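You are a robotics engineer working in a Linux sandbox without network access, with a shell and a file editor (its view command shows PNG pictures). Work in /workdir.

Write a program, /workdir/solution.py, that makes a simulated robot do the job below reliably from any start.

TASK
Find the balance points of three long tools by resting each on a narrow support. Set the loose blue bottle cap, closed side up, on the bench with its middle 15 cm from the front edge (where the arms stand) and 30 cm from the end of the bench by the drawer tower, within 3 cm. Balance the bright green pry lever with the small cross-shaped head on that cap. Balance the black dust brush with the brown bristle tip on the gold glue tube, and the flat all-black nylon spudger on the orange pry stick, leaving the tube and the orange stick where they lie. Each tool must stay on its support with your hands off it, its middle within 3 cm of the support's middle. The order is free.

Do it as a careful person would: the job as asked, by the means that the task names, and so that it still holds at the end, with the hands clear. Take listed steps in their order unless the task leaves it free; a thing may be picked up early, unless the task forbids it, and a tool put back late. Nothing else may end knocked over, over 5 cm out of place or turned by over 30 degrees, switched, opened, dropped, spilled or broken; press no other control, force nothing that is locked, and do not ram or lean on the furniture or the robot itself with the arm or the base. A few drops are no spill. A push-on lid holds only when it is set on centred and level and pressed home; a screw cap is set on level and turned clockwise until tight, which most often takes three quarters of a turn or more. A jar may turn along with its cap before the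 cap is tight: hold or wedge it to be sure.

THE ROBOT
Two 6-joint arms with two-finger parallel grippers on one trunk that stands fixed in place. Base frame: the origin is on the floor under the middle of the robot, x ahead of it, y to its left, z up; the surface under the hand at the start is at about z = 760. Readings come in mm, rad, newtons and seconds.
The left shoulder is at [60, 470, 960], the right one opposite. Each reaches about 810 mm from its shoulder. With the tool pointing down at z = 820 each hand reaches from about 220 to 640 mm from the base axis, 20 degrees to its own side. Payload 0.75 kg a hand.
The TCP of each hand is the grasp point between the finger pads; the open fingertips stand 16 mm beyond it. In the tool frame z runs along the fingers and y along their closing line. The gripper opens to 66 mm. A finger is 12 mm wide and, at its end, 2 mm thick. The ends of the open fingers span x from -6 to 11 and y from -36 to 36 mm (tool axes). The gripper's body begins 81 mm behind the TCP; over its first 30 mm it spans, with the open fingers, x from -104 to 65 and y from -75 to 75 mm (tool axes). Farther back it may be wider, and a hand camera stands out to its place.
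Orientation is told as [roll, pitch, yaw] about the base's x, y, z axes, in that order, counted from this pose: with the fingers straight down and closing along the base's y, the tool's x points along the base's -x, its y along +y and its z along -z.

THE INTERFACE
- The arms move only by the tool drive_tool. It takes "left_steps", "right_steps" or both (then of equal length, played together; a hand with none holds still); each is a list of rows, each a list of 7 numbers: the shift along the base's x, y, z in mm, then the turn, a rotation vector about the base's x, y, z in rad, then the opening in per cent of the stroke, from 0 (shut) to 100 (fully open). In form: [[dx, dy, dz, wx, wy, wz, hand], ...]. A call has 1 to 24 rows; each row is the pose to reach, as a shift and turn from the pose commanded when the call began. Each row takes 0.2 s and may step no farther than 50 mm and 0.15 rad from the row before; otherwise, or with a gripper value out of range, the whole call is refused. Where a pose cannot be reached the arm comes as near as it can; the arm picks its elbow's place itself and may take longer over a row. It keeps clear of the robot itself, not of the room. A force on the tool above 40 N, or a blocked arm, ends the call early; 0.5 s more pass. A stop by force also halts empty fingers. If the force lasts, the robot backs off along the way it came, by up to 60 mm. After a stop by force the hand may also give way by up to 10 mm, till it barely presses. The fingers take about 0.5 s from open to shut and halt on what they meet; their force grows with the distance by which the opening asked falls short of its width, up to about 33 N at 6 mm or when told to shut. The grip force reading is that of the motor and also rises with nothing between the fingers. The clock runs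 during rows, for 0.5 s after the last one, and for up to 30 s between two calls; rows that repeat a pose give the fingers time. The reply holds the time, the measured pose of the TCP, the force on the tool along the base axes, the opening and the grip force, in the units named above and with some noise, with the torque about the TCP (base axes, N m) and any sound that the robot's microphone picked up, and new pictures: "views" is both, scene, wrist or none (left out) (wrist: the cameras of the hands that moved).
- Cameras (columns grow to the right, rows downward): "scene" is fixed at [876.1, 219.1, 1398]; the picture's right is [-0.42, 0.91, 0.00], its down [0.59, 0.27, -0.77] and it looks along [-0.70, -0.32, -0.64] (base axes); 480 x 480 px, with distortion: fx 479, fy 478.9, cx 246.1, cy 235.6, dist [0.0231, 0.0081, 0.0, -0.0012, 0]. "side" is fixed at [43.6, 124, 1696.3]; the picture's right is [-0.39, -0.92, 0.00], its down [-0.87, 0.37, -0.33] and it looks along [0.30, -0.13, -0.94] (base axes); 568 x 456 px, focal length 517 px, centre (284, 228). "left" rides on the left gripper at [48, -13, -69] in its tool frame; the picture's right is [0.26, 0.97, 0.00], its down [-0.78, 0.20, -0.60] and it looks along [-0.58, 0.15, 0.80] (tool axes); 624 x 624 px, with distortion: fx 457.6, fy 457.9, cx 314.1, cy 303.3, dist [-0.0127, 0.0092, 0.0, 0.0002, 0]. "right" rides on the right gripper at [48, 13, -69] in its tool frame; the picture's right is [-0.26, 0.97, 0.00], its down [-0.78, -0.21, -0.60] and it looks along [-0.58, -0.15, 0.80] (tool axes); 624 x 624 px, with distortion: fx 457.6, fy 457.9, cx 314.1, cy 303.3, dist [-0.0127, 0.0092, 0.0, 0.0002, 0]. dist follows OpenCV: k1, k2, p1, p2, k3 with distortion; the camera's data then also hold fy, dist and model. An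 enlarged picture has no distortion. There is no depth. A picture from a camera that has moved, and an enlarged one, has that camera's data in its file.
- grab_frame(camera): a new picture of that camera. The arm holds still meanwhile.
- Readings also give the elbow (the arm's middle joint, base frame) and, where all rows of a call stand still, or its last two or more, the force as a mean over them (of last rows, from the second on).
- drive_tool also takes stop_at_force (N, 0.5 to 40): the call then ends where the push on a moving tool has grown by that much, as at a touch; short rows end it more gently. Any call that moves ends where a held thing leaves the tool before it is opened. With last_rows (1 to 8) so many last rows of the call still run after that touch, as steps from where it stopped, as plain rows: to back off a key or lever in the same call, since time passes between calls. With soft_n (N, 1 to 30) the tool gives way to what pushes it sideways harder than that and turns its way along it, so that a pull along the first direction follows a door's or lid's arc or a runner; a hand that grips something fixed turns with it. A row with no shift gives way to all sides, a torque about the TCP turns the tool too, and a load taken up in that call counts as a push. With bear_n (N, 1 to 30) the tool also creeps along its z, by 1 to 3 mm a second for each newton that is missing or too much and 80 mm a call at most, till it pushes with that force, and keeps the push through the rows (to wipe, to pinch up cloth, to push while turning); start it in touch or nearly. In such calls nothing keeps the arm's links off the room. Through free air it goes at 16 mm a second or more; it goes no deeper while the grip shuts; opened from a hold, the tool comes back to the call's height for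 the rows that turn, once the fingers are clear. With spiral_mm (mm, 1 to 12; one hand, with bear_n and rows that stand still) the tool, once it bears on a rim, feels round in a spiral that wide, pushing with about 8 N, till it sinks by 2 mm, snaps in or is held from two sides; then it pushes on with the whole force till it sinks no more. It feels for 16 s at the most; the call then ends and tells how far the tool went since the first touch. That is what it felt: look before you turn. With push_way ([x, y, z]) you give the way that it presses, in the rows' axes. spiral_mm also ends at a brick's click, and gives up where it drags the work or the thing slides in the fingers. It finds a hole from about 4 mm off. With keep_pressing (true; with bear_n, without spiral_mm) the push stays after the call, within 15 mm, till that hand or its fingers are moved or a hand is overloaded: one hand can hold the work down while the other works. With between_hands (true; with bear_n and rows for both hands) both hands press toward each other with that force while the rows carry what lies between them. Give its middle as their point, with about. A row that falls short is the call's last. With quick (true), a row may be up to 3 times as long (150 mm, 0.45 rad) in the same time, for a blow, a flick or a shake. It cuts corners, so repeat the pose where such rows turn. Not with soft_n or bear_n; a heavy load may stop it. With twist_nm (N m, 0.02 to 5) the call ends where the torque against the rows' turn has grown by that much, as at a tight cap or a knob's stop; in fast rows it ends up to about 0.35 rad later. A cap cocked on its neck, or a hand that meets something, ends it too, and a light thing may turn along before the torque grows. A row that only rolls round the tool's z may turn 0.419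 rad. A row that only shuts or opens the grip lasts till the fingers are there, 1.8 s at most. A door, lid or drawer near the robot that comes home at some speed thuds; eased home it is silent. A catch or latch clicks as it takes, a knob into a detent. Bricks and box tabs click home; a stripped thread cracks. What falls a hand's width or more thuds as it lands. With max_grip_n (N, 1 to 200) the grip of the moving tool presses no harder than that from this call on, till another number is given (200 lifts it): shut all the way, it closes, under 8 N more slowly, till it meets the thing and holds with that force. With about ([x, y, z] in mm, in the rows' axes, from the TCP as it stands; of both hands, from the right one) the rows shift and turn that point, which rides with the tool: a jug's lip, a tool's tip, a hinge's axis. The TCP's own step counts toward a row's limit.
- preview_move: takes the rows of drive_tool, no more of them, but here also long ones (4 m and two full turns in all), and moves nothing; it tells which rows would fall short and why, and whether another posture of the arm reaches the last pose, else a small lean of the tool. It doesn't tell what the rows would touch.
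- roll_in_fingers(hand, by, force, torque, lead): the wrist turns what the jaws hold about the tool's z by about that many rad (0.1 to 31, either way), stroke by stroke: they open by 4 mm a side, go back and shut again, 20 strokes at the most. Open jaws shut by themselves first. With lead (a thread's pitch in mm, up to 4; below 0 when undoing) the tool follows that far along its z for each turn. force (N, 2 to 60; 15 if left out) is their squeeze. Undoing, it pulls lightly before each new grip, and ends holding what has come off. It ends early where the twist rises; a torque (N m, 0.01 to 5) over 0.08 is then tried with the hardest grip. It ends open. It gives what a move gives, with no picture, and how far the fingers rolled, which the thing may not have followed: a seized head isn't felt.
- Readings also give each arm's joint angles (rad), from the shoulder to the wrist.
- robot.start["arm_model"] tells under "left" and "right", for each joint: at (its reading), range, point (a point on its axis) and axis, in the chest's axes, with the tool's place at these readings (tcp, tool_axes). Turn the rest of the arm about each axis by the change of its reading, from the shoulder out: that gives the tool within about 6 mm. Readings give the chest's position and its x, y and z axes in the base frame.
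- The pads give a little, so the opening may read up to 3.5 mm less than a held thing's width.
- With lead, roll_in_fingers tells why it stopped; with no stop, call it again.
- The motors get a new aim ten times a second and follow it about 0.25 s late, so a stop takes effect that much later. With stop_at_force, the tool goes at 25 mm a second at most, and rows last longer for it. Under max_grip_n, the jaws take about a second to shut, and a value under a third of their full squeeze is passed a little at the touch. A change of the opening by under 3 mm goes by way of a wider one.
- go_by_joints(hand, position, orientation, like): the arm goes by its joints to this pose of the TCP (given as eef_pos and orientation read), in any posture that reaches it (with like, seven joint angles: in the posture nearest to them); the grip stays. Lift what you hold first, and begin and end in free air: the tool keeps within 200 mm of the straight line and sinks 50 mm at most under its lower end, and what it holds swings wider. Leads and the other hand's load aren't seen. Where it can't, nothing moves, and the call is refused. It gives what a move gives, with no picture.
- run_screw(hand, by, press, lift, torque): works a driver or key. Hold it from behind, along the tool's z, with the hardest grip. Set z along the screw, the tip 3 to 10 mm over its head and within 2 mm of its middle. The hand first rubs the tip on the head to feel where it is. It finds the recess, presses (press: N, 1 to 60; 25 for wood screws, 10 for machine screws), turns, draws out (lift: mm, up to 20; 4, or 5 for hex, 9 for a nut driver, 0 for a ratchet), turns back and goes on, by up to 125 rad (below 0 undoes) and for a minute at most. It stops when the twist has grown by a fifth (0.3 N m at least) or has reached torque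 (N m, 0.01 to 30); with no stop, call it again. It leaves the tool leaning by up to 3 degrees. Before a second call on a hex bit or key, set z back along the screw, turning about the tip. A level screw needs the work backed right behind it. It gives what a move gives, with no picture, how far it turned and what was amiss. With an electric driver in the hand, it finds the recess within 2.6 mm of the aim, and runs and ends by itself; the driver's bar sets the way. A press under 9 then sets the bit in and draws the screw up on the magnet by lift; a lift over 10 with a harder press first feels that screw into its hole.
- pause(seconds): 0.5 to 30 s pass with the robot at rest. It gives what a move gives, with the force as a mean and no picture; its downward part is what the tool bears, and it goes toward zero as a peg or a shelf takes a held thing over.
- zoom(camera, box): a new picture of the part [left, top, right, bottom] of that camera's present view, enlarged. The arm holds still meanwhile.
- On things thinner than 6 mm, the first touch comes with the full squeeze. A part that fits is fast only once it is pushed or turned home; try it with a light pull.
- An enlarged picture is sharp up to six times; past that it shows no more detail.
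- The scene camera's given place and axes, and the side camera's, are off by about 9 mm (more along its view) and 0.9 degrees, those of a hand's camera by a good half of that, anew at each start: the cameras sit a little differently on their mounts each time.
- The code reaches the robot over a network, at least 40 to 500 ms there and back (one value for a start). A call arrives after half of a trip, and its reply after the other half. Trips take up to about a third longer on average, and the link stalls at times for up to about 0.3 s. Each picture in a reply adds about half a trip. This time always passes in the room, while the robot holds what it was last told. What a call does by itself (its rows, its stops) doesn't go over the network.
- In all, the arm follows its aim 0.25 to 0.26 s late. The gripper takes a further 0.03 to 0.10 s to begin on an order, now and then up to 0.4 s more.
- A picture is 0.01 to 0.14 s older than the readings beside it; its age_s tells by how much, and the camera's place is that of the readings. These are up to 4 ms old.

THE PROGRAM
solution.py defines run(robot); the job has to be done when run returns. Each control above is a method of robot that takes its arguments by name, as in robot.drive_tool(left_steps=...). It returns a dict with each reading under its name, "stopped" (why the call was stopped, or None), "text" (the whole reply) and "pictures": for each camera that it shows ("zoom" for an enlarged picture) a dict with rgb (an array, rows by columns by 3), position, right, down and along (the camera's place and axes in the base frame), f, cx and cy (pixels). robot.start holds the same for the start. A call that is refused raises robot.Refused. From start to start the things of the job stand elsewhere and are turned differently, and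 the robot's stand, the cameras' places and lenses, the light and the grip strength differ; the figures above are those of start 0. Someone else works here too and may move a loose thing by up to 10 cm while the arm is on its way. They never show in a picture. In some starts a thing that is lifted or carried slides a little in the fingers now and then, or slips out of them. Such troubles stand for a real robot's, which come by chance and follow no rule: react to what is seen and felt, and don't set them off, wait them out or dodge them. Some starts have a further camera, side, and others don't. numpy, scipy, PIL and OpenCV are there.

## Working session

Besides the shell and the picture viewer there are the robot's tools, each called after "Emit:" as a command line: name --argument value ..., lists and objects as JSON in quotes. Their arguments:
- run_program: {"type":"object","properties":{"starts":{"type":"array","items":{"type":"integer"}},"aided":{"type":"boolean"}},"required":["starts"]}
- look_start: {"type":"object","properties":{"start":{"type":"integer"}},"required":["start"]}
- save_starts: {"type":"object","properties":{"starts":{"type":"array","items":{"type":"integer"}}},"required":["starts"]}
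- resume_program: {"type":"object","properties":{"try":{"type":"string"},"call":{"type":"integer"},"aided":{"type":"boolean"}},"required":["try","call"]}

Start 0 reads:
time_s: 0.0
left_eef_pos: [343.9, 82.5, 1011.9]
left_orientation: [0.01, 0.009, -0.002]
left_wrist_force: [-0.1, -0.3, 0.5]
left_ft_torque: [0.03, 0.03, 0.0]
left_grip_width: 66.0
left_grip_force: 0.0
left_joint angles: [0.937, 0.447, 0.0, 1.101, 0.002, 1.607, 0.935]
left_elbow: [168.1, 322.0, 1204.9]
right_eef_pos: [383.1, -167.4, 967.7]
right_orientation: [-0.009, 0.009, 0.0]
right_wrist_force: [0.3, 0.4, -0.7]
right_ft_torque: [0.01, -0.01, -0.02]
right_grip_width: 66.0
right_grip_force: 0.1
right_joint angles: [0.752, 0.321, 0.0, 1.447, 0.0, 1.386, 0.752]
right_elbow: [170.0, -367.0, 1226.0]
chest position: [-0.1, 0.0, 960.1]
chest axes: [[1.0, -0.0002, 0.0], [0.0002, 1.0, 0.0], [0.0, 0.0, 1.0]]
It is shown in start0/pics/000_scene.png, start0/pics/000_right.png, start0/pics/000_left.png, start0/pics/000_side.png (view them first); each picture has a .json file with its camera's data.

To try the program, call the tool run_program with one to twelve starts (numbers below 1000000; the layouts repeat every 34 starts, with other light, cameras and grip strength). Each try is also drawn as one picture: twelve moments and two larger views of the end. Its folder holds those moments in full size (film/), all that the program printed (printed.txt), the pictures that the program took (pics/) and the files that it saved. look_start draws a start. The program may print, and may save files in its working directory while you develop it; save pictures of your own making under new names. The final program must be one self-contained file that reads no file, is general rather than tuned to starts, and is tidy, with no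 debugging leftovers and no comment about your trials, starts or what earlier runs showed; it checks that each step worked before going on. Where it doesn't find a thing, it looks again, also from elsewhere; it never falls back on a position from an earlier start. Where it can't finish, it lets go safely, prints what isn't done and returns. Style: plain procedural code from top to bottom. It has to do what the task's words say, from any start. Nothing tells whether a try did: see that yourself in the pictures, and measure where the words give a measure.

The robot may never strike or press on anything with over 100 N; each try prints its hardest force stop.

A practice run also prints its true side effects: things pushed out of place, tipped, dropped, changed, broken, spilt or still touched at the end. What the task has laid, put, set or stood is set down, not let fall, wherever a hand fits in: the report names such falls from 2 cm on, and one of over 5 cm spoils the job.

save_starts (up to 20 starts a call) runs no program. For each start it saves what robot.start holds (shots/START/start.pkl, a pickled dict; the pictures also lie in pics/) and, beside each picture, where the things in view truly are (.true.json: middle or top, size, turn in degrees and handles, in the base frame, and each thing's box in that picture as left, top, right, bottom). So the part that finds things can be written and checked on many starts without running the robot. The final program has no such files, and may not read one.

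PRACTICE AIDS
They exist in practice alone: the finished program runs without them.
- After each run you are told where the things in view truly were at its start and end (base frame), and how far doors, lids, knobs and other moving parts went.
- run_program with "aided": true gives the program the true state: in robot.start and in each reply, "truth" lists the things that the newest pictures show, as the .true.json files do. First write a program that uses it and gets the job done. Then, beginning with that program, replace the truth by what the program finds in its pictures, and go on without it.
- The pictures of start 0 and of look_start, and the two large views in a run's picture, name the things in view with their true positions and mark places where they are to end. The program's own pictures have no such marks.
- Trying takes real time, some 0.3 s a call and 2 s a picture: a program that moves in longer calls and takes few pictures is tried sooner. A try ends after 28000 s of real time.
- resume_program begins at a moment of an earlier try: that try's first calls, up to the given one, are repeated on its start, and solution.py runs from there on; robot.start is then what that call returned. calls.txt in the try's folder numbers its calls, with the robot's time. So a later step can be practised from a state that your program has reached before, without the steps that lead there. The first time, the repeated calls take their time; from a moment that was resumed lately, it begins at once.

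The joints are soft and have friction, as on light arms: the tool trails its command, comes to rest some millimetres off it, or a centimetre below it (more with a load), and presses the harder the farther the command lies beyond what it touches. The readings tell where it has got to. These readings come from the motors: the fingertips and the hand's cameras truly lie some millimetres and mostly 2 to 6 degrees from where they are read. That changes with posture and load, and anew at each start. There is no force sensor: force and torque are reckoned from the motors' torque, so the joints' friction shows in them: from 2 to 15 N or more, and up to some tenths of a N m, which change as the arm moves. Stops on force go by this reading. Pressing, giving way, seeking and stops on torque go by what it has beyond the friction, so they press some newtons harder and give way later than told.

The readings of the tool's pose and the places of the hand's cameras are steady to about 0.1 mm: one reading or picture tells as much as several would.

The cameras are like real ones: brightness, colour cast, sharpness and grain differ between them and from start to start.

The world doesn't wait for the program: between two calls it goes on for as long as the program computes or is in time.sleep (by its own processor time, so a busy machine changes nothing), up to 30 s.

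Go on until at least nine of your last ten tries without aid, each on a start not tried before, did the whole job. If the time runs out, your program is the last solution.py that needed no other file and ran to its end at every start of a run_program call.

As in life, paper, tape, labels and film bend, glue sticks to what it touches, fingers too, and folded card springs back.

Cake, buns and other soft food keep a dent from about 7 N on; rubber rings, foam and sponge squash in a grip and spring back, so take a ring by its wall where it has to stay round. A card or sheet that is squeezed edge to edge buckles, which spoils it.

```bash
cd /workdir; ls -laR . | head -50; nproc; free -g; python3 -V; pip list 2>/dev/null | head -50
```

```text
.:
total 16
drwxr-xr-x  4 agent agent 4096 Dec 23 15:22 .
drwxr-xr-x 22 root  root  4096 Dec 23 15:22 ..
drwxr-xr-x  2 agent agent 4096 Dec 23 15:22 pics
drwxr-xr-x  3 agent agent 4096 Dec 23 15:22 start0

./pics:
total 8
drwxr-xr-x 2 agent agent 4096 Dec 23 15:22 .
drwxr-xr-x 4 agent agent 4096 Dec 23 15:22 ..

./start0:
total 12
drwxr-xr-x 3 agent agent 4096 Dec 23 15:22 .
drwxr-xr-x 4 agent agent 4096 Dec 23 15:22 ..
drwxr-xr-x 2 agent agent 4096 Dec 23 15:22 pics

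./start0/pics:
total 1960
drwxr-xr-x 2 agent agent   4096 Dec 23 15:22 .
drwxr-xr-x 3 agent agent   4096 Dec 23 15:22 ..
-rw-r--r-- 1 agent agent    270 Jan  1  1970 000_left.json
-rw-r--r-- 1 agent agent 602959 Jan  1  1970 000_left.png
-rw-r--r-- 1 agent agent    274 Jan  1  1970 000_right.json
-rw-r--r-- 1 agent agent 516101 Jan  1  1970 000_right.png
-rw-r--r-- 1 agent agent    271 Jan  1  1970 000_scene.json
-rw-r--r-- 1 agent agent 396888 Jan  1  1970 000_scene.png
-rw-r--r-- 1 agent agent    195 Jan  1  1970 000_side.json
-rw-r--r-- 1 agent agent 458435 Jan  1  1970 000_side.png
2
               total        used        free      shared  buff/cache   available
Mem:               3           0           3           0           0           3
Swap:              0           0           0
Python 3.13.15
```

View /workdir/start0/pics/000_scene.png

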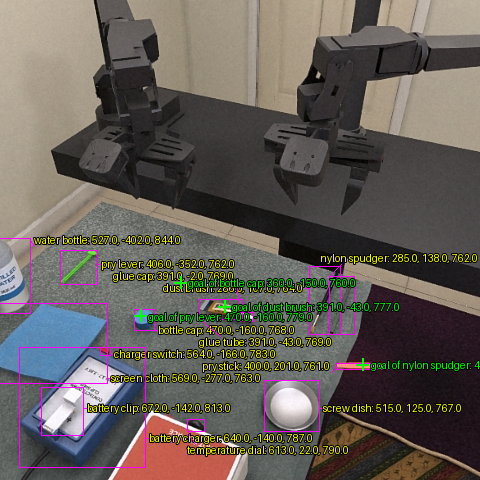

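View /workdir/start0/pics/000_right.png

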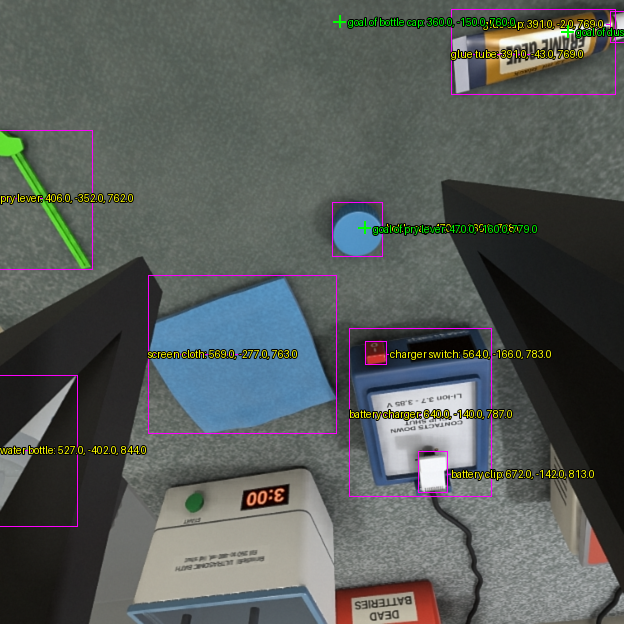

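View /workdir/start0/pics/000_left.png

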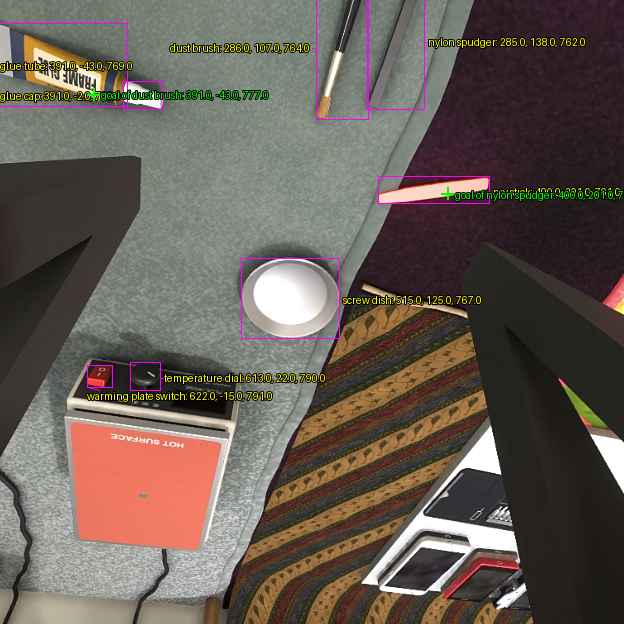

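View /workdir/start0/pics/000_side.png

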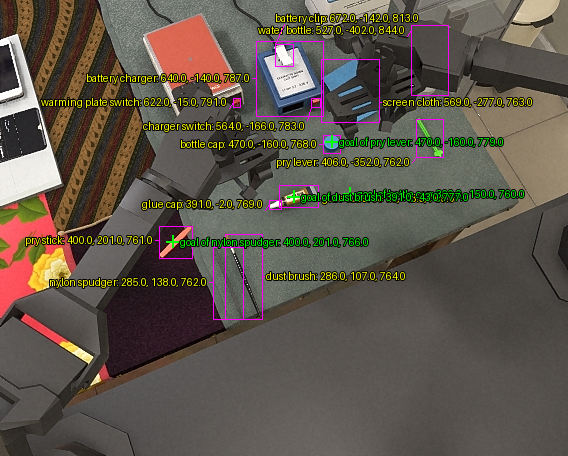

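Emit:
save_starts --starts '[0,1,2,3,4,5,6,7,8,9,10,11,12,13,14,15,16,17,18,19]'

```text
shots/0: start.pkl, pics/000_scene.true.json, pics/000_right.true.json, pics/000_left.true.json, pics/000_side.true.json
shots/1: start.pkl, pics/000_scene.true.json, pics/000_right.true.json, pics/000_left.true.json, pics/000_side.true.json
shots/2: start.pkl, pics/000_scene.true.json, pics/000_right.true.json, pics/000_left.true.json, pics/000_side.true.json
shots/3: start.pkl, pics/000_scene.true.json, pics/000_right.true.json, pics/000_left.true.json, pics/000_side.true.json
shots/4: start.pkl, pics/000_scene.true.json, pics/000_right.true.json, pics/000_left.true.json, pics/000_side.true.json
shots/5: start.pkl, pics/000_scene.true.json, pics/000_right.true.json, pics/000_left.true.json, pics/000_side.true.json
shots/6: start.pkl, pics/000_scene.true.json, pics/000_right.true.json, pics/000_left.true.json, pics/000_side.true.json
shots/7: start.pkl, pics/000_scene.true.json, pics/000_right.true.json, pics/000_left.true.json, pics/000_side.true.json
shots/8: start.pkl, pics/000_scene.true.json, pics/000_right.true.json, pics/000_left.true.json, pics/000_side.true.json
shots/9: start.pkl, pics/000_scene.true.json, pics/000_right.true.json, pics/000_left.true.json, pics/000_side.true.json
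shots/10: start.pkl, pics/000_scene.true.json, pics/000_right.true.json, pics/000_left.true.json, pics/000_side.true.json
shots/11: start.pkl, pics/000_scene.true.json, pics/000_right.true.json, pics/000_left.true.json, pics/000_side.true.json
shots/12: start.pkl, pics/000_scene.true.json, pics/000_right.true.json, pics/000_left.true.json, pics/000_side.true.json
shots/13: start.pkl, pics/000_scene.true.json, pics/000_right.true.json, pics/000_left.true.json, pics/000_side.true.json
shots/14: start.pkl, pics/000_scene.true.json, pics/000_right.true.json, pics/000_left.true.json, pics/000_side.true.json
shots/15: start.pkl, pics/000_scene.true.json, pics/000_right.true.json, pics/000_left.true.json, pics/000_side.true.json
shots/16: start.pkl, pics/000_scene.true.json, pics/000_right.true.json, pics/000_left.true.json, pics/000_side.true.json
shots/17: start.pkl, pics/000_scene.true.json, pics/000_right.true.json, pics/000_left.true.json, pics/000_side.true.json
shots/18: start.pkl, pics/000_scene.true.json, pics/000_right.true.json, pics/000_left.true.json, pics/000_side.true.json
shots/19: start.pkl, pics/000_scene.true.json, pics/000_right.true.json, pics/000_left.true.json, pics/000_side.true.json
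```

```bash
cd /workdir; cat start0/pics/*.json; python3 -c "
import numpy, scipy, cv2, PIL
print(numpy.__version__, scipy.__version__, cv2.__version__, PIL.__version__)
"; python3 -c "import matplotlib" ; python3 -c "import sklearn"; python3 -c "import torch"; which gcc g++ cc
```

```text
{"position": [296.9, 70.2, 1081.2], "right": [-0.2532, 0.9673, 0.0132], "down": [0.7815, 0.1964, 0.5922], "along": [0.5703, 0.1602, -0.8056], "f": 457.6, "cx": 314.1, "cy": 303.3, "fy": 457.9, "dist": [-0.0127, 0.0092, 0.0, 0.0002, 0], "model": "radial", "age_s": 0.034}{"position": [335.6, -153.7, 1038.3], "right": [0.2563, 0.9666, -0.0103], "down": [0.7805, -0.2006, 0.5921], "along": [0.5702, -0.1598, -0.8058], "f": 457.6, "cx": 314.1, "cy": 303.3, "fy": 457.9, "dist": [-0.0127, 0.0092, 0.0, 0.0002, 0], "model": "radial", "age_s": 0.032}{"position": [876.1, 219.1, 1398.0], "right": [-0.4156, 0.9096, 0.0], "down": [0.5857, 0.2676, -0.7651], "along": [-0.6959, -0.3179, -0.6439], "f": 479.0, "cx": 246.1, "cy": 235.6, "fy": 478.9, "dist": [0.0231, 0.0081, 0.0, -0.0012, 0], "model": "radial", "age_s": 0.015}{"position": [43.6, 124.0, 1696.3], "right": [-0.3916, -0.9201, 0.0], "down": [-0.8685, 0.3697, -0.3302], "along": [0.3038, -0.1293, -0.9439], "f": 517.1, "cx": 284.0, "cy": 228.0, "age_s": 0.03}2.3.5 1.16.1 4.12.0 12.3.0Traceback (most recent call last):
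  File "<string>", line 1, in <module>
    import matplotlib
ModuleNotFoundError: No module named 'matplotlib'
Traceback (most recent call last):
  File "<string>", line 1, in <module>
    import sklearn
ModuleNotFoundError: No module named 'sklearn'
Traceback (most recent call last):
  File "<string>", line 1, in <module>
    import torch
ModuleNotFoundError: No module named 'torch'
which: no gcc in (/usr/local/sbin:/usr/local/bin:/usr/sbin:/usr/bin:/sbin:/bin)
which: no g++ in (/usr/local/sbin:/usr/local/bin:/usr/sbin:/usr/bin:/sbin:/bin)
which: no cc in (/usr/local/sbin:/usr/local/bin:/usr/sbin:/usr/bin:/sbin:/bin)
```

Emit:
save_starts --starts '[20,21,22,23,24,25,26,27,28,29,30,31,32,33,34,35,36,37,38,39]'

```text
shots/20: start.pkl, pics/000_scene.true.json, pics/000_right.true.json, pics/000_left.true.json, pics/000_side.true.json
shots/21: start.pkl, pics/000_scene.true.json, pics/000_right.true.json, pics/000_left.true.json, pics/000_side.true.json
shots/22: start.pkl, pics/000_scene.true.json, pics/000_right.true.json, pics/000_left.true.json, pics/000_side.true.json
shots/23: start.pkl, pics/000_scene.true.json, pics/000_right.true.json, pics/000_left.true.json, pics/000_side.true.json
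shots/24: start.pkl, pics/000_scene.true.json, pics/000_right.true.json, pics/000_left.true.json, pics/000_side.true.json
shots/25: start.pkl, pics/000_scene.true.json, pics/000_right.true.json, pics/000_left.true.json, pics/000_side.true.json
shots/26: start.pkl, pics/000_scene.true.json, pics/000_right.true.json, pics/000_left.true.json, pics/000_side.true.json
shots/27: start.pkl, pics/000_scene.true.json, pics/000_right.true.json, pics/000_left.true.json, pics/000_side.true.json
shots/28: start.pkl, pics/000_scene.true.json, pics/000_right.true.json, pics/000_left.true.json, pics/000_side.true.json
shots/29: start.pkl, pics/000_scene.true.json, pics/000_right.true.json, pics/000_left.true.json, pics/000_side.true.json
shots/30: start.pkl, pics/000_scene.true.json, pics/000_right.true.json, pics/000_left.true.json, pics/000_side.true.json
shots/31: start.pkl, pics/000_scene.true.json, pics/000_right.true.json, pics/000_left.true.json, pics/000_side.true.json
shots/32: start.pkl, pics/000_scene.true.json, pics/000_right.true.json, pics/000_left.true.json, pics/000_side.true.json
shots/33: start.pkl, pics/000_scene.true.json, pics/000_right.true.json, pics/000_left.true.json, pics/000_side.true.json
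shots/34: start.pkl, pics/000_scene.true.json, pics/000_right.true.json, pics/000_left.true.json, pics/000_side.true.json
shots/35: start.pkl, pics/000_scene.true.json, pics/000_right.true.json, pics/000_left.true.json, pics/000_side.true.json
shots/36: start.pkl, pics/000_scene.true.json, pics/000_right.true.json, pics/000_left.true.json, pics/000_side.true.json
shots/37: start.pkl, pics/000_scene.true.json, pics/000_right.true.json, pics/000_left.true.json, pics/000_side.true.json
shots/38: start.pkl, pics/000_scene.true.json, pics/000_right.true.json, pics/000_left.true.json, pics/000_side.true.json
shots/39: start.pkl, pics/000_scene.true.json, pics/000_right.true.json, pics/000_left.true.json, pics/000_side.true.json
```

```bash
cd /workdir; ls -R shots/0 shots/1; cat shots/0/pics/000_scene.true.json; echo; python3 -c "
import pickle
d=pickle.load(open('shots/0/start.pkl','rb'))
for k,v in d.items():
    if k=='pictures':
        for c,p in v.items():
            print(c,{a:(b if a!='rgb' else b.shape) for a,b in p.items()})
    else: print(k,':',v)
"
```

```text
shots/0:
pics
start.pkl

shots/0/pics:
000_left.json
000_left.png
000_left.true.json
000_right.json
000_right.png
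000_right.true.json
000_scene.json
000_scene.png
000_scene.true.json
000_side.json
000_side.png
000_side.true.json

shots/1:
pics
start.pkl

shots/1/pics:
000_left.json
000_left.png
000_left.true.json
000_right.json
000_right.png
000_right.true.json
000_scene.json
000_scene.png
000_scene.true.json
000_side.json
000_side.png
000_side.true.json
{"time_s": 0.0, "things": [{"name": "bottle cap", "centre": [470.0, -160.0, 768.0], "size": [32.0, 32.0, 16.0], "yaw": -90.0, "tilt": 0, "foot_top_z": [760.0, 776.0], "box": [134, 309, 154, 330]}, {"name": "repair bench", "top": [410.0, 360.0, 760.0], "size": [1580.0, 360.0], "yaw": -90.0}, {"name": "pry lever", "centre": [406.0, -352.0, 762.0], "size": [19.0, 98.0, 5.0], "yaw": -90.0, "tilt": 0, "foot_top_z": [760.0, 765.0], "box": [60, 250, 97, 284]}, {"name": "dust brush", "centre": [286.0, 107.0, 764.0], "size": [7.0, 175.0, 8.0], "yaw": -90.0, "tilt": 0, "foot_top_z": [760.0, 768.0], "box": [309, 266, 340, 334]}, {"name": "glue tube", "centre": [391.0, -43.0, 769.0], "size": [28.0, 18.0, 93.0], "yaw": 0.0, "tilt": 90, "foot_top_z": [760.0, 778.0], "box": [199, 299, 242, 319]}, {"name": "nylon spudger", "centre": [285.0, 138.0, 762.0], "size": [7.0, 146.0, 4.0], "yaw": -90.0, "tilt": 0, "foot_top_z": [760.0, 764.0], "box": [329, 276, 354, 334]}, {"name": "pry stick", "centre": [400.0, 201.0, 761.0], "size": [11.0, 80.0, 3.0], "yaw": -155.0, "tilt": 0, "foot_top_z": [760.0, 763.0], "box": [336, 363, 387, 369]}, {"name": "charger switch", "centre": [564.0, -166.0, 783.0], "moves": "turns", "axis": [0.05, 1.0, 0.0], "pivot": [566.0, -166.0, 783.0], "now": -12.0, "shut_open": [-12.0, 12.0], "box": [100, 347, 110, 355]}, {"name": "glue cap", "centre": [391.0, -2.0, 769.0], "size": [12.0, 12.0, 21.0], "yaw": 0.0, "tilt": 90, "foot_top_z":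 [763.0, 775.0], "box": [240, 312, 253, 321]}, {"name": "screen cloth", "centre": [569.0, -277.0, 763.0], "corners": [[639.0, -335.0, 763.0], [623.0, -208.0, 763.0], [496.0, -218.0, 763.0], [511.0, -345.0, 765.0]], "top_z": 765.0, "own_corners": [[496.0, -218.0, 763.0], [511.0, -345.0, 765.0], [639.0, -335.0, 763.0], [623.0, -208.0, 763.0]], "lies_open": 1.0, "box": [-2, 303, 107, 383]}, {"name": "screw dish", "centre": [515.0, 125.0, 767.0], "size": [80.0, 78.0, 14.0], "yaw": -90.0, "tilt": 0, "foot_top_z": [760.0, 774.0], "box": [264, 380, 319, 431]}, {"name": "water bottle", "centre": [527.0, -402.0, 844.0], "size": [62.0, 62.0, 168.0], "yaw": 155.0, "tilt": 0, "foot_top_z": [760.0, 928.0], "box": [-1, 238, 30, 313]}, {"name": "battery charger", "centre": [640.0, -140.0, 787.0], "size": [100.0, 140.0, 54.0], "yaw": -93.0, "tilt": 0, "foot_top_z": [760.0, 814.0], "box": [19, 347, 145, 467]}, {"name": "battery clip", "centre": [672.0, -142.0, 813.0], "handles": [[650.0, -141.0, 820.0]], "moves": "turns", "axis": [0.05, 1.0, 0.0], "pivot": [702.0, -143.0, 810.0], "now": -0.0, "shut_open": [0.0, 100.0], "box": [41, 387, 83, 435]}, {"name": "warming plate switch", "centre": [622.0, -15.0, 791.0], "moves": "turns", "axis": [-0.03, 1.0, 0.0], "pivot": [624.0, -15.0, 791.0], "now": -12.0, "shut_open": [-12.0, 12.0]}, {"name": "temperature dial", "centre": [613.0, 22.0, 790.0], "handles": [[610.0, 22.0, 790.0]], "moves": "turns", "axis": [1.0, 0.03, 0.0], "pivot": [625.0, 22.0, 790.0], "now": 0.0, "shut_open": [0.0, 120.0], "box": [187, 419, 204, 431]}]}
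stopped : None
text : time_s: 0.0
left_eef_pos: [343.9, 82.5, 1011.9]
left_orientation: [0.01, 0.009, -0.002]
left_wrist_force: [-0.1, -0.3, 0.5]
left_ft_torque: [0.03, 0.03, 0.0]
left_grip_width: 66.0
left_grip_force: 0.0
left_joint angles: [0.937, 0.447, 0.0, 1.101, 0.002, 1.607, 0.935]
left_elbow: [168.1, 322.0, 1204.9]
right_eef_pos: [383.1, -167.4, 967.7]
right_orientation: [-0.009, 0.009, 0.0]
right_wrist_force: [0.3, 0.4, -0.7]
right_ft_torque: [0.01, -0.01, -0.02]
right_grip_width: 66.0
right_grip_force: 0.1
right_joint angles: [0.752, 0.321, 0.0, 1.447, 0.0, 1.386, 0.752]
right_elbow: [170.0, -367.0, 1226.0]
chest position: [-0.1, 0.0, 960.1]
chest axes: [[1.0, -0.0002, 0.0], [0.0002, 1.0, 0.0], [0.0, 0.0, 1.0]]
time_s : 0.0
left_eef_pos : [343.9, 82.5, 1011.9]
left_orientation : [0.01, 0.009, -0.002]
left_wrist_force : [-0.1, -0.3, 0.5]
left_ft_torque : [0.03, 0.03, 0.0]
left_grip_width : 66.0
left_grip_force : 0.0
left_joint angles : [0.937, 0.447, 0.0, 1.101, 0.002, 1.607, 0.935]
left_elbow : [168.1, 322.0, 1204.9]
right_eef_pos : [383.1, -167.4, 967.7]
right_orientation : [-0.009, 0.009, 0.0]
right_wrist_force : [0.3, 0.4, -0.7]
right_ft_torque : [0.01, -0.01, -0.02]
right_grip_width : 66.0
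right_grip_force : 0.1
right_joint angles : [0.752, 0.321, 0.0, 1.447, 0.0, 1.386, 0.752]
right_elbow : [170.0, -367.0, 1226.0]
chest position : [-0.1, 0.0, 960.1]
chest axes : [[1.0, -0.0002, 0.0], [0.0002, 1.0, 0.0], [0.0, 0.0, 1.0]]
scene {'position': array([ 876.1,  219.1, 1398. ]), 'right': array([-0.4156,  0.9096,  0.    ]), 'down': array([ 0.5857,  0.2676, -0.7651]), 'along': array([-0.6959, -0.3179, -0.6439]), 'f': 479.0, 'cx': 246.1, 'cy': 235.6, 'fy': 478.9, 'dist': array([ 0.0231,  0.0081,  0.    , -0.0012,  0.    ]), 'model': 'radial', 'age_s': 0.015, 'rgb': (480, 480, 3)}
right {'position': array([ 335.6, -153.7, 1038.3]), 'right': array([ 0.2563,  0.9666, -0.0103]), 'down': array([ 0.7805, -0.2006,  0.5921]), 'along': array([ 0.5702, -0.1598, -0.8058]), 'f': 457.6, 'cx': 314.1, 'cy': 303.3, 'fy': 457.9, 'dist': array([-0.0127,  0.0092,  0.    ,  0.0002,  0.    ]), 'model': 'radial', 'age_s': 0.032, 'rgb': (624, 624, 3)}
left {'position': array([ 296.9,   70.2, 1081.2]), 'right': array([-0.2532,  0.9673,  0.0132]), 'down': array([0.7815, 0.1964, 0.5922]), 'along': array([ 0.5703,  0.1602, -0.8056]), 'f': 457.6, 'cx': 314.1, 'cy': 303.3, 'fy': 457.9, 'dist': array([-0.0127,  0.0092,  0.    ,  0.0002,  0.    ]), 'model': 'radial', 'age_s': 0.034, 'rgb': (624, 624, 3)}
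side {'position': array([  43.6,  124. , 1696.3]), 'right': array([-0.3916, -0.9201,  0.    ]), 'down': array([-0.8685,  0.3697, -0.3302]), 'along': array([ 0.3038, -0.1293, -0.9439]), 'f': 517.1, 'cx': 284.0, 'cy': 228.0, 'age_s': 0.03, 'rgb': (456, 568, 3)}
arm_model : {'left': {'at': [0.93777, 0.44646, 0.0, 1.102, 0.0014, 1.60745, 0.9348], 'range': [[-3.05433, 3.05433], [-1.81514, 1.22173], [0.0, 0.0], [0.03491, 3.10669], [-3.05433, 3.05433], [-1.8326, 2.19911], [-3.05433, 3.05433]], 'point': [[60.0, 470.0, -48.0], [60.0, 470.0, 0.0], [60.0, 470.0, 0.0], [168.4, 322.3, 244.9], [286.7, 161.0, 249.3], [345.9, 80.4, 251.6], [344.9, 81.6, 146.8]], 'axis': [[0.0, 0.0, -1.0], [0.8062, 0.5916, 0.0], [0.0, 0.0, 0.0], [0.8062, 0.5916, 0.0], [-0.5915, 0.806, -0.0223], [0.8062, 0.5916, -0.0014], [0.0096, -0.0108, 0.9999]], 'slides': [False, False, False, False, False, False, False], 'tcp': [344.0, 82.6, 51.8], 'tool_axes': [[-1.0, 0.0022, 0.0088], [0.0023, 0.9999, 0.0108], [-0.0088, 0.0108, -0.9999]]}, 'right': {'at': [0.75276, 0.32044, 0.0, 1.4474, -0.00035, 1.38649, 0.75171], 'range': [[-3.05433, 3.05433], [-1.81514, 1.22173], [0.0, 0.0], [0.03491, 3.10669], [-3.05433, 3.05433], [-1.8326, 2.19911], [-3.05433, 3.05433]], 'point': [[60.0, -470.0, -48.1], [60.0, -470.0, 0.0], [60.0, -470.0, 0.0], [170.2, -366.8, 266.0], [313.3, -232.7, 226.8], [384.9, -165.6, 207.2], [384.0, -166.6, 102.5]], 'axis': [[0.0, 0.0, 1.0], [-0.6837, 0.7298, 0.0], [0.0, 0.0, 0.0], [-0.6837, 0.7298, 0.0], [0.7157, 0.6704, -0.1958], [-0.6837, 0.7298, -0.0003], [-0.0091, -0.0089, -0.9999]], 'slides': [False, False, False, False, False, False, False], 'tcp': [383.2, -167.4, 7.5], 'tool_axes': [[-1.0, -0.0003, 0.0083], [-0.0004, 1.0, -0.0089], [-0.0083, -0.0089, -0.9999]]}}
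```

```bash
cd /workdir; cat > lib_dev.py <<'E'
import pickle, json, glob, os, numpy as np, cv2
def load(s):
    return pickle.load(open(f'/workdir/shots/{s}/start.pkl','rb'))
def truth(s):
    T={}
    for f in glob.glob(f'/workdir/shots/{s}/pics/*.true.json'):
        for t in json.load(open(f))['things']:
            T.setdefault(t['name'],t)
    return T
def save(name, rgb):
    cv2.imwrite(name, cv2.cvtColor(np.ascontiguousarray(rgb), cv2.COLOR_RGB2BGR))
def grid(ims, cols, size=None):
    if size: ims=[cv2.resize(i,size,interpolation=cv2.INTER_AREA) for i in ims]
    h=max(i.shape[0] for i in ims); w=max(i.shape[1] for i in ims)
    rows=(len(ims)+cols-1)//cols
    G=np.zeros((rows*h,cols*w,3),np.uint8)
    for k,i in enumerate(ims):
        G[k//cols*h:k//cols*h+i.shape[0],k%cols*w:k%cols*w+i.shape[1]]=i
    return G
E
python3 -c "
from lib_dev import *
for s in range(40):
    T=truth(s); d=load(s)
    o=f'{s:2d} '
    for n in ['repair bench','bottle cap','pry lever','dust brush','glue tube','nylon spudger','pry stick']:
        t=T.get(n)
        if t is None: o+=' | None'; continue
        c=t.get('centre',t.get('top'))
        o+=f' | {c[0]:.0f},{c[1]:.0f},{c[2]:.0f} {t[\"yaw\"]:.0f}'
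    print(o, 'side' in d['pictures'])
"
python3 -c "
from lib_dev import *
import collections
C=collections.defaultdict(collections.Counter)
for s in range(40):
    T=truth(s)
    for n,t in T.items(): C[n][str(t.get('size'))]+=1
for n in C: print(n,dict(C[n]))
for s in range(12):
    d=load(s); print(d['left_eef_pos'],d['right_eef_pos'],d['chest position'],d['pictures']['scene']['position'],d['pictures']['scene']['along'],d['pictures']['scene']['f'],d['pictures']['left']['f'],d['pictures']['left']['rgb'].shape,d['pictures']['scene']['rgb'].shape)
"
```

```text
 0  | 410,360,760 -90 | 470,-160,768 -90 | 406,-352,762 -90 | 286,107,764 -90 | 391,-43,769 0 | 285,138,762 -90 | 400,201,761 -155 True
 1  | 410,310,760 -90 | 470,-210,768 -90 | 422,-325,762 -90 | 431,-16,764 -90 | 391,-93,769 0 | 308,132,762 -90 | 312,256,761 81 True
 2  | 460,360,760 -90 | 520,-160,768 -90 | 363,-339,762 -90 | 355,42,764 -90 | 441,-43,769 0 | 379,72,762 -90 | 386,349,761 -26 True
 3  | 460,360,760 -90 | 520,-160,768 -90 | 388,-261,762 -90 | 521,49,764 -90 | 441,-43,769 0 | 435,197,762 -90 | 458,329,761 149 True
 4  | 410,310,760 -90 | 470,-210,768 -90 | 265,-381,762 -90 | 444,16,764 -90 | 391,-93,769 0 | 277,73,762 -90 | 481,258,761 -10 True
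 5  | 460,310,760 -90 | 520,-210,768 -90 | 407,-354,762 -90 | 476,-2,764 -90 | 441,-93,769 0 | 407,218,762 -90 | 474,139,761 35 True
 6  | 460,360,760 -90 | 520,-160,768 -90 | 406,-305,762 -90 | 426,69,764 -90 | 441,-43,769 0 | 361,108,762 -90 | 300,207,761 122 True
 7  | 410,310,760 -90 | 470,-210,768 -90 | 394,-266,762 -90 | 353,126,764 -90 | 391,-93,769 0 | 265,105,762 -90 | 243,215,761 108 True
 8  | 460,460,760 -90 | 520,-60,768 -90 | 294,-173,762 -90 | 462,128,764 -90 | 441,57,769 0 | 378,191,762 -90 | 352,297,761 176 True
 9  | 460,360,760 -90 | 520,-160,768 -90 | 365,-272,762 -90 | 374,46,764 -90 | 441,-43,769 0 | 393,105,762 -90 | 490,278,761 -71 True
10  | 410,310,760 -90 | 470,-210,768 -90 | 436,-293,762 -90 | 334,55,764 -90 | 391,-93,769 0 | 295,142,762 -90 | 433,154,761 -40 True
11  | 410,310,760 -90 | 470,-210,768 -90 | 247,-333,762 -90 | 339,107,764 -90 | 391,-93,769 0 | 363,68,762 -90 | 398,297,761 103 True
12  | 410,310,760 -90 | 470,-210,768 -90 | 332,-333,762 -90 | 324,1,764 -90 | 391,-93,769 0 | 349,37,762 -90 | 271,211,761 -126 True
13  | 410,310,760 -90 | 470,-210,768 -90 | 435,-253,762 -90 | 356,78,764 -90 | 391,-93,769 0 | 281,212,762 -90 | 446,184,761 -143 True
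14  | 460,310,760 -90 | 520,-210,768 -90 | 471,-255,762 -90 | 477,-16,764 -90 | 441,-93,769 0 | 358,198,762 -90 | 381,282,761 -156 True
15  | 460,360,760 -90 | 520,-160,768 -90 | 386,-362,762 -90 | 399,46,764 -90 | 441,-43,769 0 | 339,110,762 -90 | 423,175,761 -78 True
16  | 460,360,760 -90 | 520,-160,768 -90 | 401,-298,762 -90 | 342,40,764 -90 | 441,-43,769 0 | 356,127,762 -90 | 473,202,761 -37 True
17  | 410,310,760 -90 | 470,-210,768 -90 | 293,-276,762 -90 | 337,36,764 -90 | 391,-93,769 0 | 344,214,762 -90 | 253,125,761 65 True
18  | 460,360,760 -90 | 520,-160,768 -90 | 465,-297,762 -90 | 422,89,764 -90 | 441,-43,769 0 | 316,25,762 -90 | 403,205,761 -167 True
19  | 410,310,760 -90 | 470,-210,768 -90 | 350,-368,762 -90 | 497,-25,764 -90 | 391,-93,769 0 | 281,62,762 -90 | 263,262,761 -4 True
20  | 460,360,760 -90 | 520,-160,768 -90 | 491,-277,762 -90 | 323,-18,764 -90 | 441,-43,769 0 | 421,65,762 -90 | 417,186,761 51 True
21  | 410,310,760 -90 | 470,-210,768 -90 | 327,-302,762 -90 | 413,-9,764 -90 | 391,-93,769 0 | 266,90,762 -90 | 300,261,761 -84 True
22  | 410,310,760 -90 | 470,-210,768 -90 | 292,-319,762 -90 | 287,-2,764 -90 | 391,-93,769 0 | 278,197,762 -90 | 405,283,761 98 True
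23  | 410,310,760 -90 | 470,-210,768 -90 | 354,-251,762 -90 | 313,10,764 -90 | 391,-93,769 0 | 308,219,762 -90 | 292,72,761 11 True
24  | 460,360,760 -90 | 520,-160,768 -90 | 364,-279,762 -90 | 325,94,764 -90 | 441,-43,769 0 | 330,195,762 -90 | 328,298,761 -147 True
25  | 460,360,760 -90 | 520,-160,768 -90 | 425,-270,762 -90 | 325,-58,764 -90 | 441,-43,769 0 | 408,125,762 -90 | 407,258,761 -114 True
26  | 410,310,760 -90 | 470,-210,768 -90 | 250,-368,762 -90 | 287,77,764 -90 | 391,-93,769 0 | 312,125,762 -90 | 467,213,761 142 True
27  | 410,310,760 -90 | 470,-210,768 -90 | 340,-295,762 -90 | 476,-5,764 -90 | 391,-93,769 0 | 320,216,762 -90 | 291,179,761 78 True
28  | 460,360,760 -90 | 520,-160,768 -90 | 483,-314,762 -90 | 364,26,764 -90 | 441,-43,769 0 | 379,95,762 -90 | 331,176,761 -61 True
29  | 410,310,760 -90 | 470,-210,768 -90 | 376,-319,762 -90 | 305,32,764 -90 | 391,-93,769 0 | 269,54,762 -90 | 377,250,761 -28 True
30  | 460,260,760 -90 | 520,-260,768 -90 | 439,-445,762 -90 | 325,-6,764 -90 | 441,-143,769 0 | 422,52,762 -90 | 398,183,761 110 True
31  | 460,360,760 -90 | 520,-160,768 -90 | 440,-294,762 -90 | 539,60,764 -90 | 441,-43,769 0 | 370,110,762 -90 | 491,207,761 175 True
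32  | 460,360,760 -90 | 520,-160,768 -90 | 477,-317,762 -90 | 388,42,764 -90 | 441,-43,769 0 | 416,153,762 -90 | 347,259,761 -40 True
33  | 460,310,760 -90 | 520,-210,768 -90 | 371,-288,762 -90 | 514,-10,764 -90 | 441,-93,769 0 | 325,42,762 -90 | 468,200,761 31 True
34  | 410,360,760 -90 | 470,-160,768 -90 | 406,-352,762 -90 | 286,107,764 -90 | 391,-43,769 0 | 285,138,762 -90 | 400,201,761 -155 True
35  | 410,310,760 -90 | 470,-210,768 -90 | 422,-325,762 -90 | 431,-16,764 -90 | 391,-93,769 0 | 308,132,762 -90 | 312,256,761 81 True
36  | 460,360,760 -90 | 520,-160,768 -90 | 363,-339,762 -90 | 355,42,764 -90 | 441,-43,769 0 | 379,72,762 -90 | 386,349,761 -26 True
37  | 460,360,760 -90 | 520,-160,768 -90 | 388,-261,762 -90 | 521,49,764 -90 | 441,-43,769 0 | 435,197,762 -90 | 458,329,761 149 True
38  | 410,310,760 -90 | 470,-210,768 -90 | 265,-381,762 -90 | 444,16,764 -90 | 391,-93,769 0 | 277,73,762 -90 | 481,258,761 -10 True
39  | 460,310,760 -90 | 520,-210,768 -90 | 407,-354,762 -90 | 476,-2,764 -90 | 441,-93,769 0 | 407,218,762 -90 | 474,139,761 35 True
bottle cap {'[32.0, 32.0, 16.0]': 40}
repair bench {'[1580.0, 360.0]': 40}
pry lever {'[19.0, 98.0, 5.0]': 40}
dust brush {'[7.0, 175.0, 8.0]': 40}
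glue tube {'[28.0, 18.0, 93.0]': 40}
nylon spudger {'[7.0, 146.0, 4.0]': 40}
pry stick {'[11.0, 80.0, 3.0]': 40}
charger switch {'None': 39}
glue cap {'[12.0, 12.0, 21.0]': 40}
screen cloth {'None': 38}
screw dish {'[80.0, 78.0, 14.0]': 38}
water bottle {'[62.0, 62.0, 168.0]': 38}
battery charger {'[100.0, 140.0, 54.0]': 33}
battery clip {'None': 31}
warming plate switch {'None': 34}
temperature dial {'None': 31}
start key {'None': 7}
bath lid {'None': 6}
warming plate {'[140.0, 210.0, 70.0]': 1}
[343.9, 82.5, 1011.9] [383.1, -167.4, 967.7] [-0.1, 0.0, 960.1] [ 876.1  219.1 1398. ] [-0.6959 -0.3179 -0.6439] 479.0 457.6 (624, 624, 3) (480, 480, 3)
[340.0, 98.4, 1044.6] [368.5, -198.8, 1027.2] [0.1, 0.0, 960.1] [ 766.    65.3 1600.2] [-0.5405 -0.0863 -0.8369] 490.1 457.6 (624, 624, 3) (480, 480, 3)
[281.9, 67.9, 1057.6] [319.1, -152.7, 1040.9] [0.2, 0.1, 960.0] [ 868.2  435.2 1415.7] [-0.6446 -0.4166 -0.641 ] 428.0 457.6 (624, 624, 3) (480, 480, 3)
[318.1, 156.1, 1059.2] [325.3, -140.3, 1038.1] [0.0, -0.0, 960.1] [ 971.1  -12.9 1454.2] [-0.6956  0.0989 -0.7116] 484.7 457.6 (624, 624, 3) (480, 480, 3)
[287.2, 41.5, 1041.8] [359.9, -213.5, 961.4] [0.1, -0.1, 960.1] [ 525.1  414.5 1596.4] [-0.2267 -0.4294 -0.8742] 519.8 457.6 (624, 624, 3) (480, 480, 3)
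[276.7, 87.2, 1059.9] [458.6, -320.9, 998.9] [-0.0, 0.0, 959.9] [ 948.2 -366.7 1348.3] [-0.7151  0.3692 -0.5935] 568.4 457.6 (624, 624, 3) (480, 480, 3)
[385.0, 162.5, 954.5] [301.1, -741.0, 997.5] [0.2, -0.0, 959.8] [  504.  -1017.3  1492.8] [-0.181   0.7662 -0.6166] 559.9 457.6 (624, 624, 3) (480, 480, 3)
[344.9, 78.7, 988.0] [352.9, -224.5, 1016.1] [0.1, -0.2, 959.9] [ 837.6  214.2 1405.7] [-0.6884 -0.2886 -0.6655] 459.1 457.6 (624, 624, 3) (480, 480, 3)
[358.5, 215.0, 974.3] [343.7, -85.0, 1008.6] [-0.1, 0.0, 960.1] [ 952.1  478.1 1796.6] [-0.5596 -0.3499 -0.7513] 647.7 457.6 (624, 624, 3) (480, 480, 3)
[341.2, 93.9, 986.0] [320.2, -151.6, 1053.8] [-0.1, 0.0, 959.9] [ 238.6 -649.9 1358.6] [ 0.1416  0.7846 -0.6036] 530.6 457.6 (624, 624, 3) (480, 480, 3)
[339.8, 98.1, 979.8] [409.2, -316.2, 1005.6] [0.2, -0.1, 960.1] [ 713.2 -417.9 1475.5] [-0.4591  0.4426 -0.7703] 509.3 457.6 (624, 624, 3) (480, 480, 3)
[336.0, 111.0, 1000.7] [318.2, -155.3, 1045.9] [0.1, 0.0, 959.8] [ 869.5 -122.7 1472.8] [-0.6678  0.1718 -0.7242] 454.8 457.6 (624, 624, 3) (480, 480, 3)
```

```bash
cd /workdir; mkdir -p v; python3 -c "
from lib_dev import *
for k in range(3):
    ims=[load(s)['pictures']['scene']['rgb'] for s in range(k*12,k*12+12)]
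    save(f'v/scene{k}.png',grid(ims,4,(480,480)))
ims=[]
for s in range(6):
    p=load(s)['pictures']; ims+= [p['right']['rgb'],p['left']['rgb']]
save('v/wr0.png',grid(ims,4,(480,480)))
"
```

```text
(no output)
```

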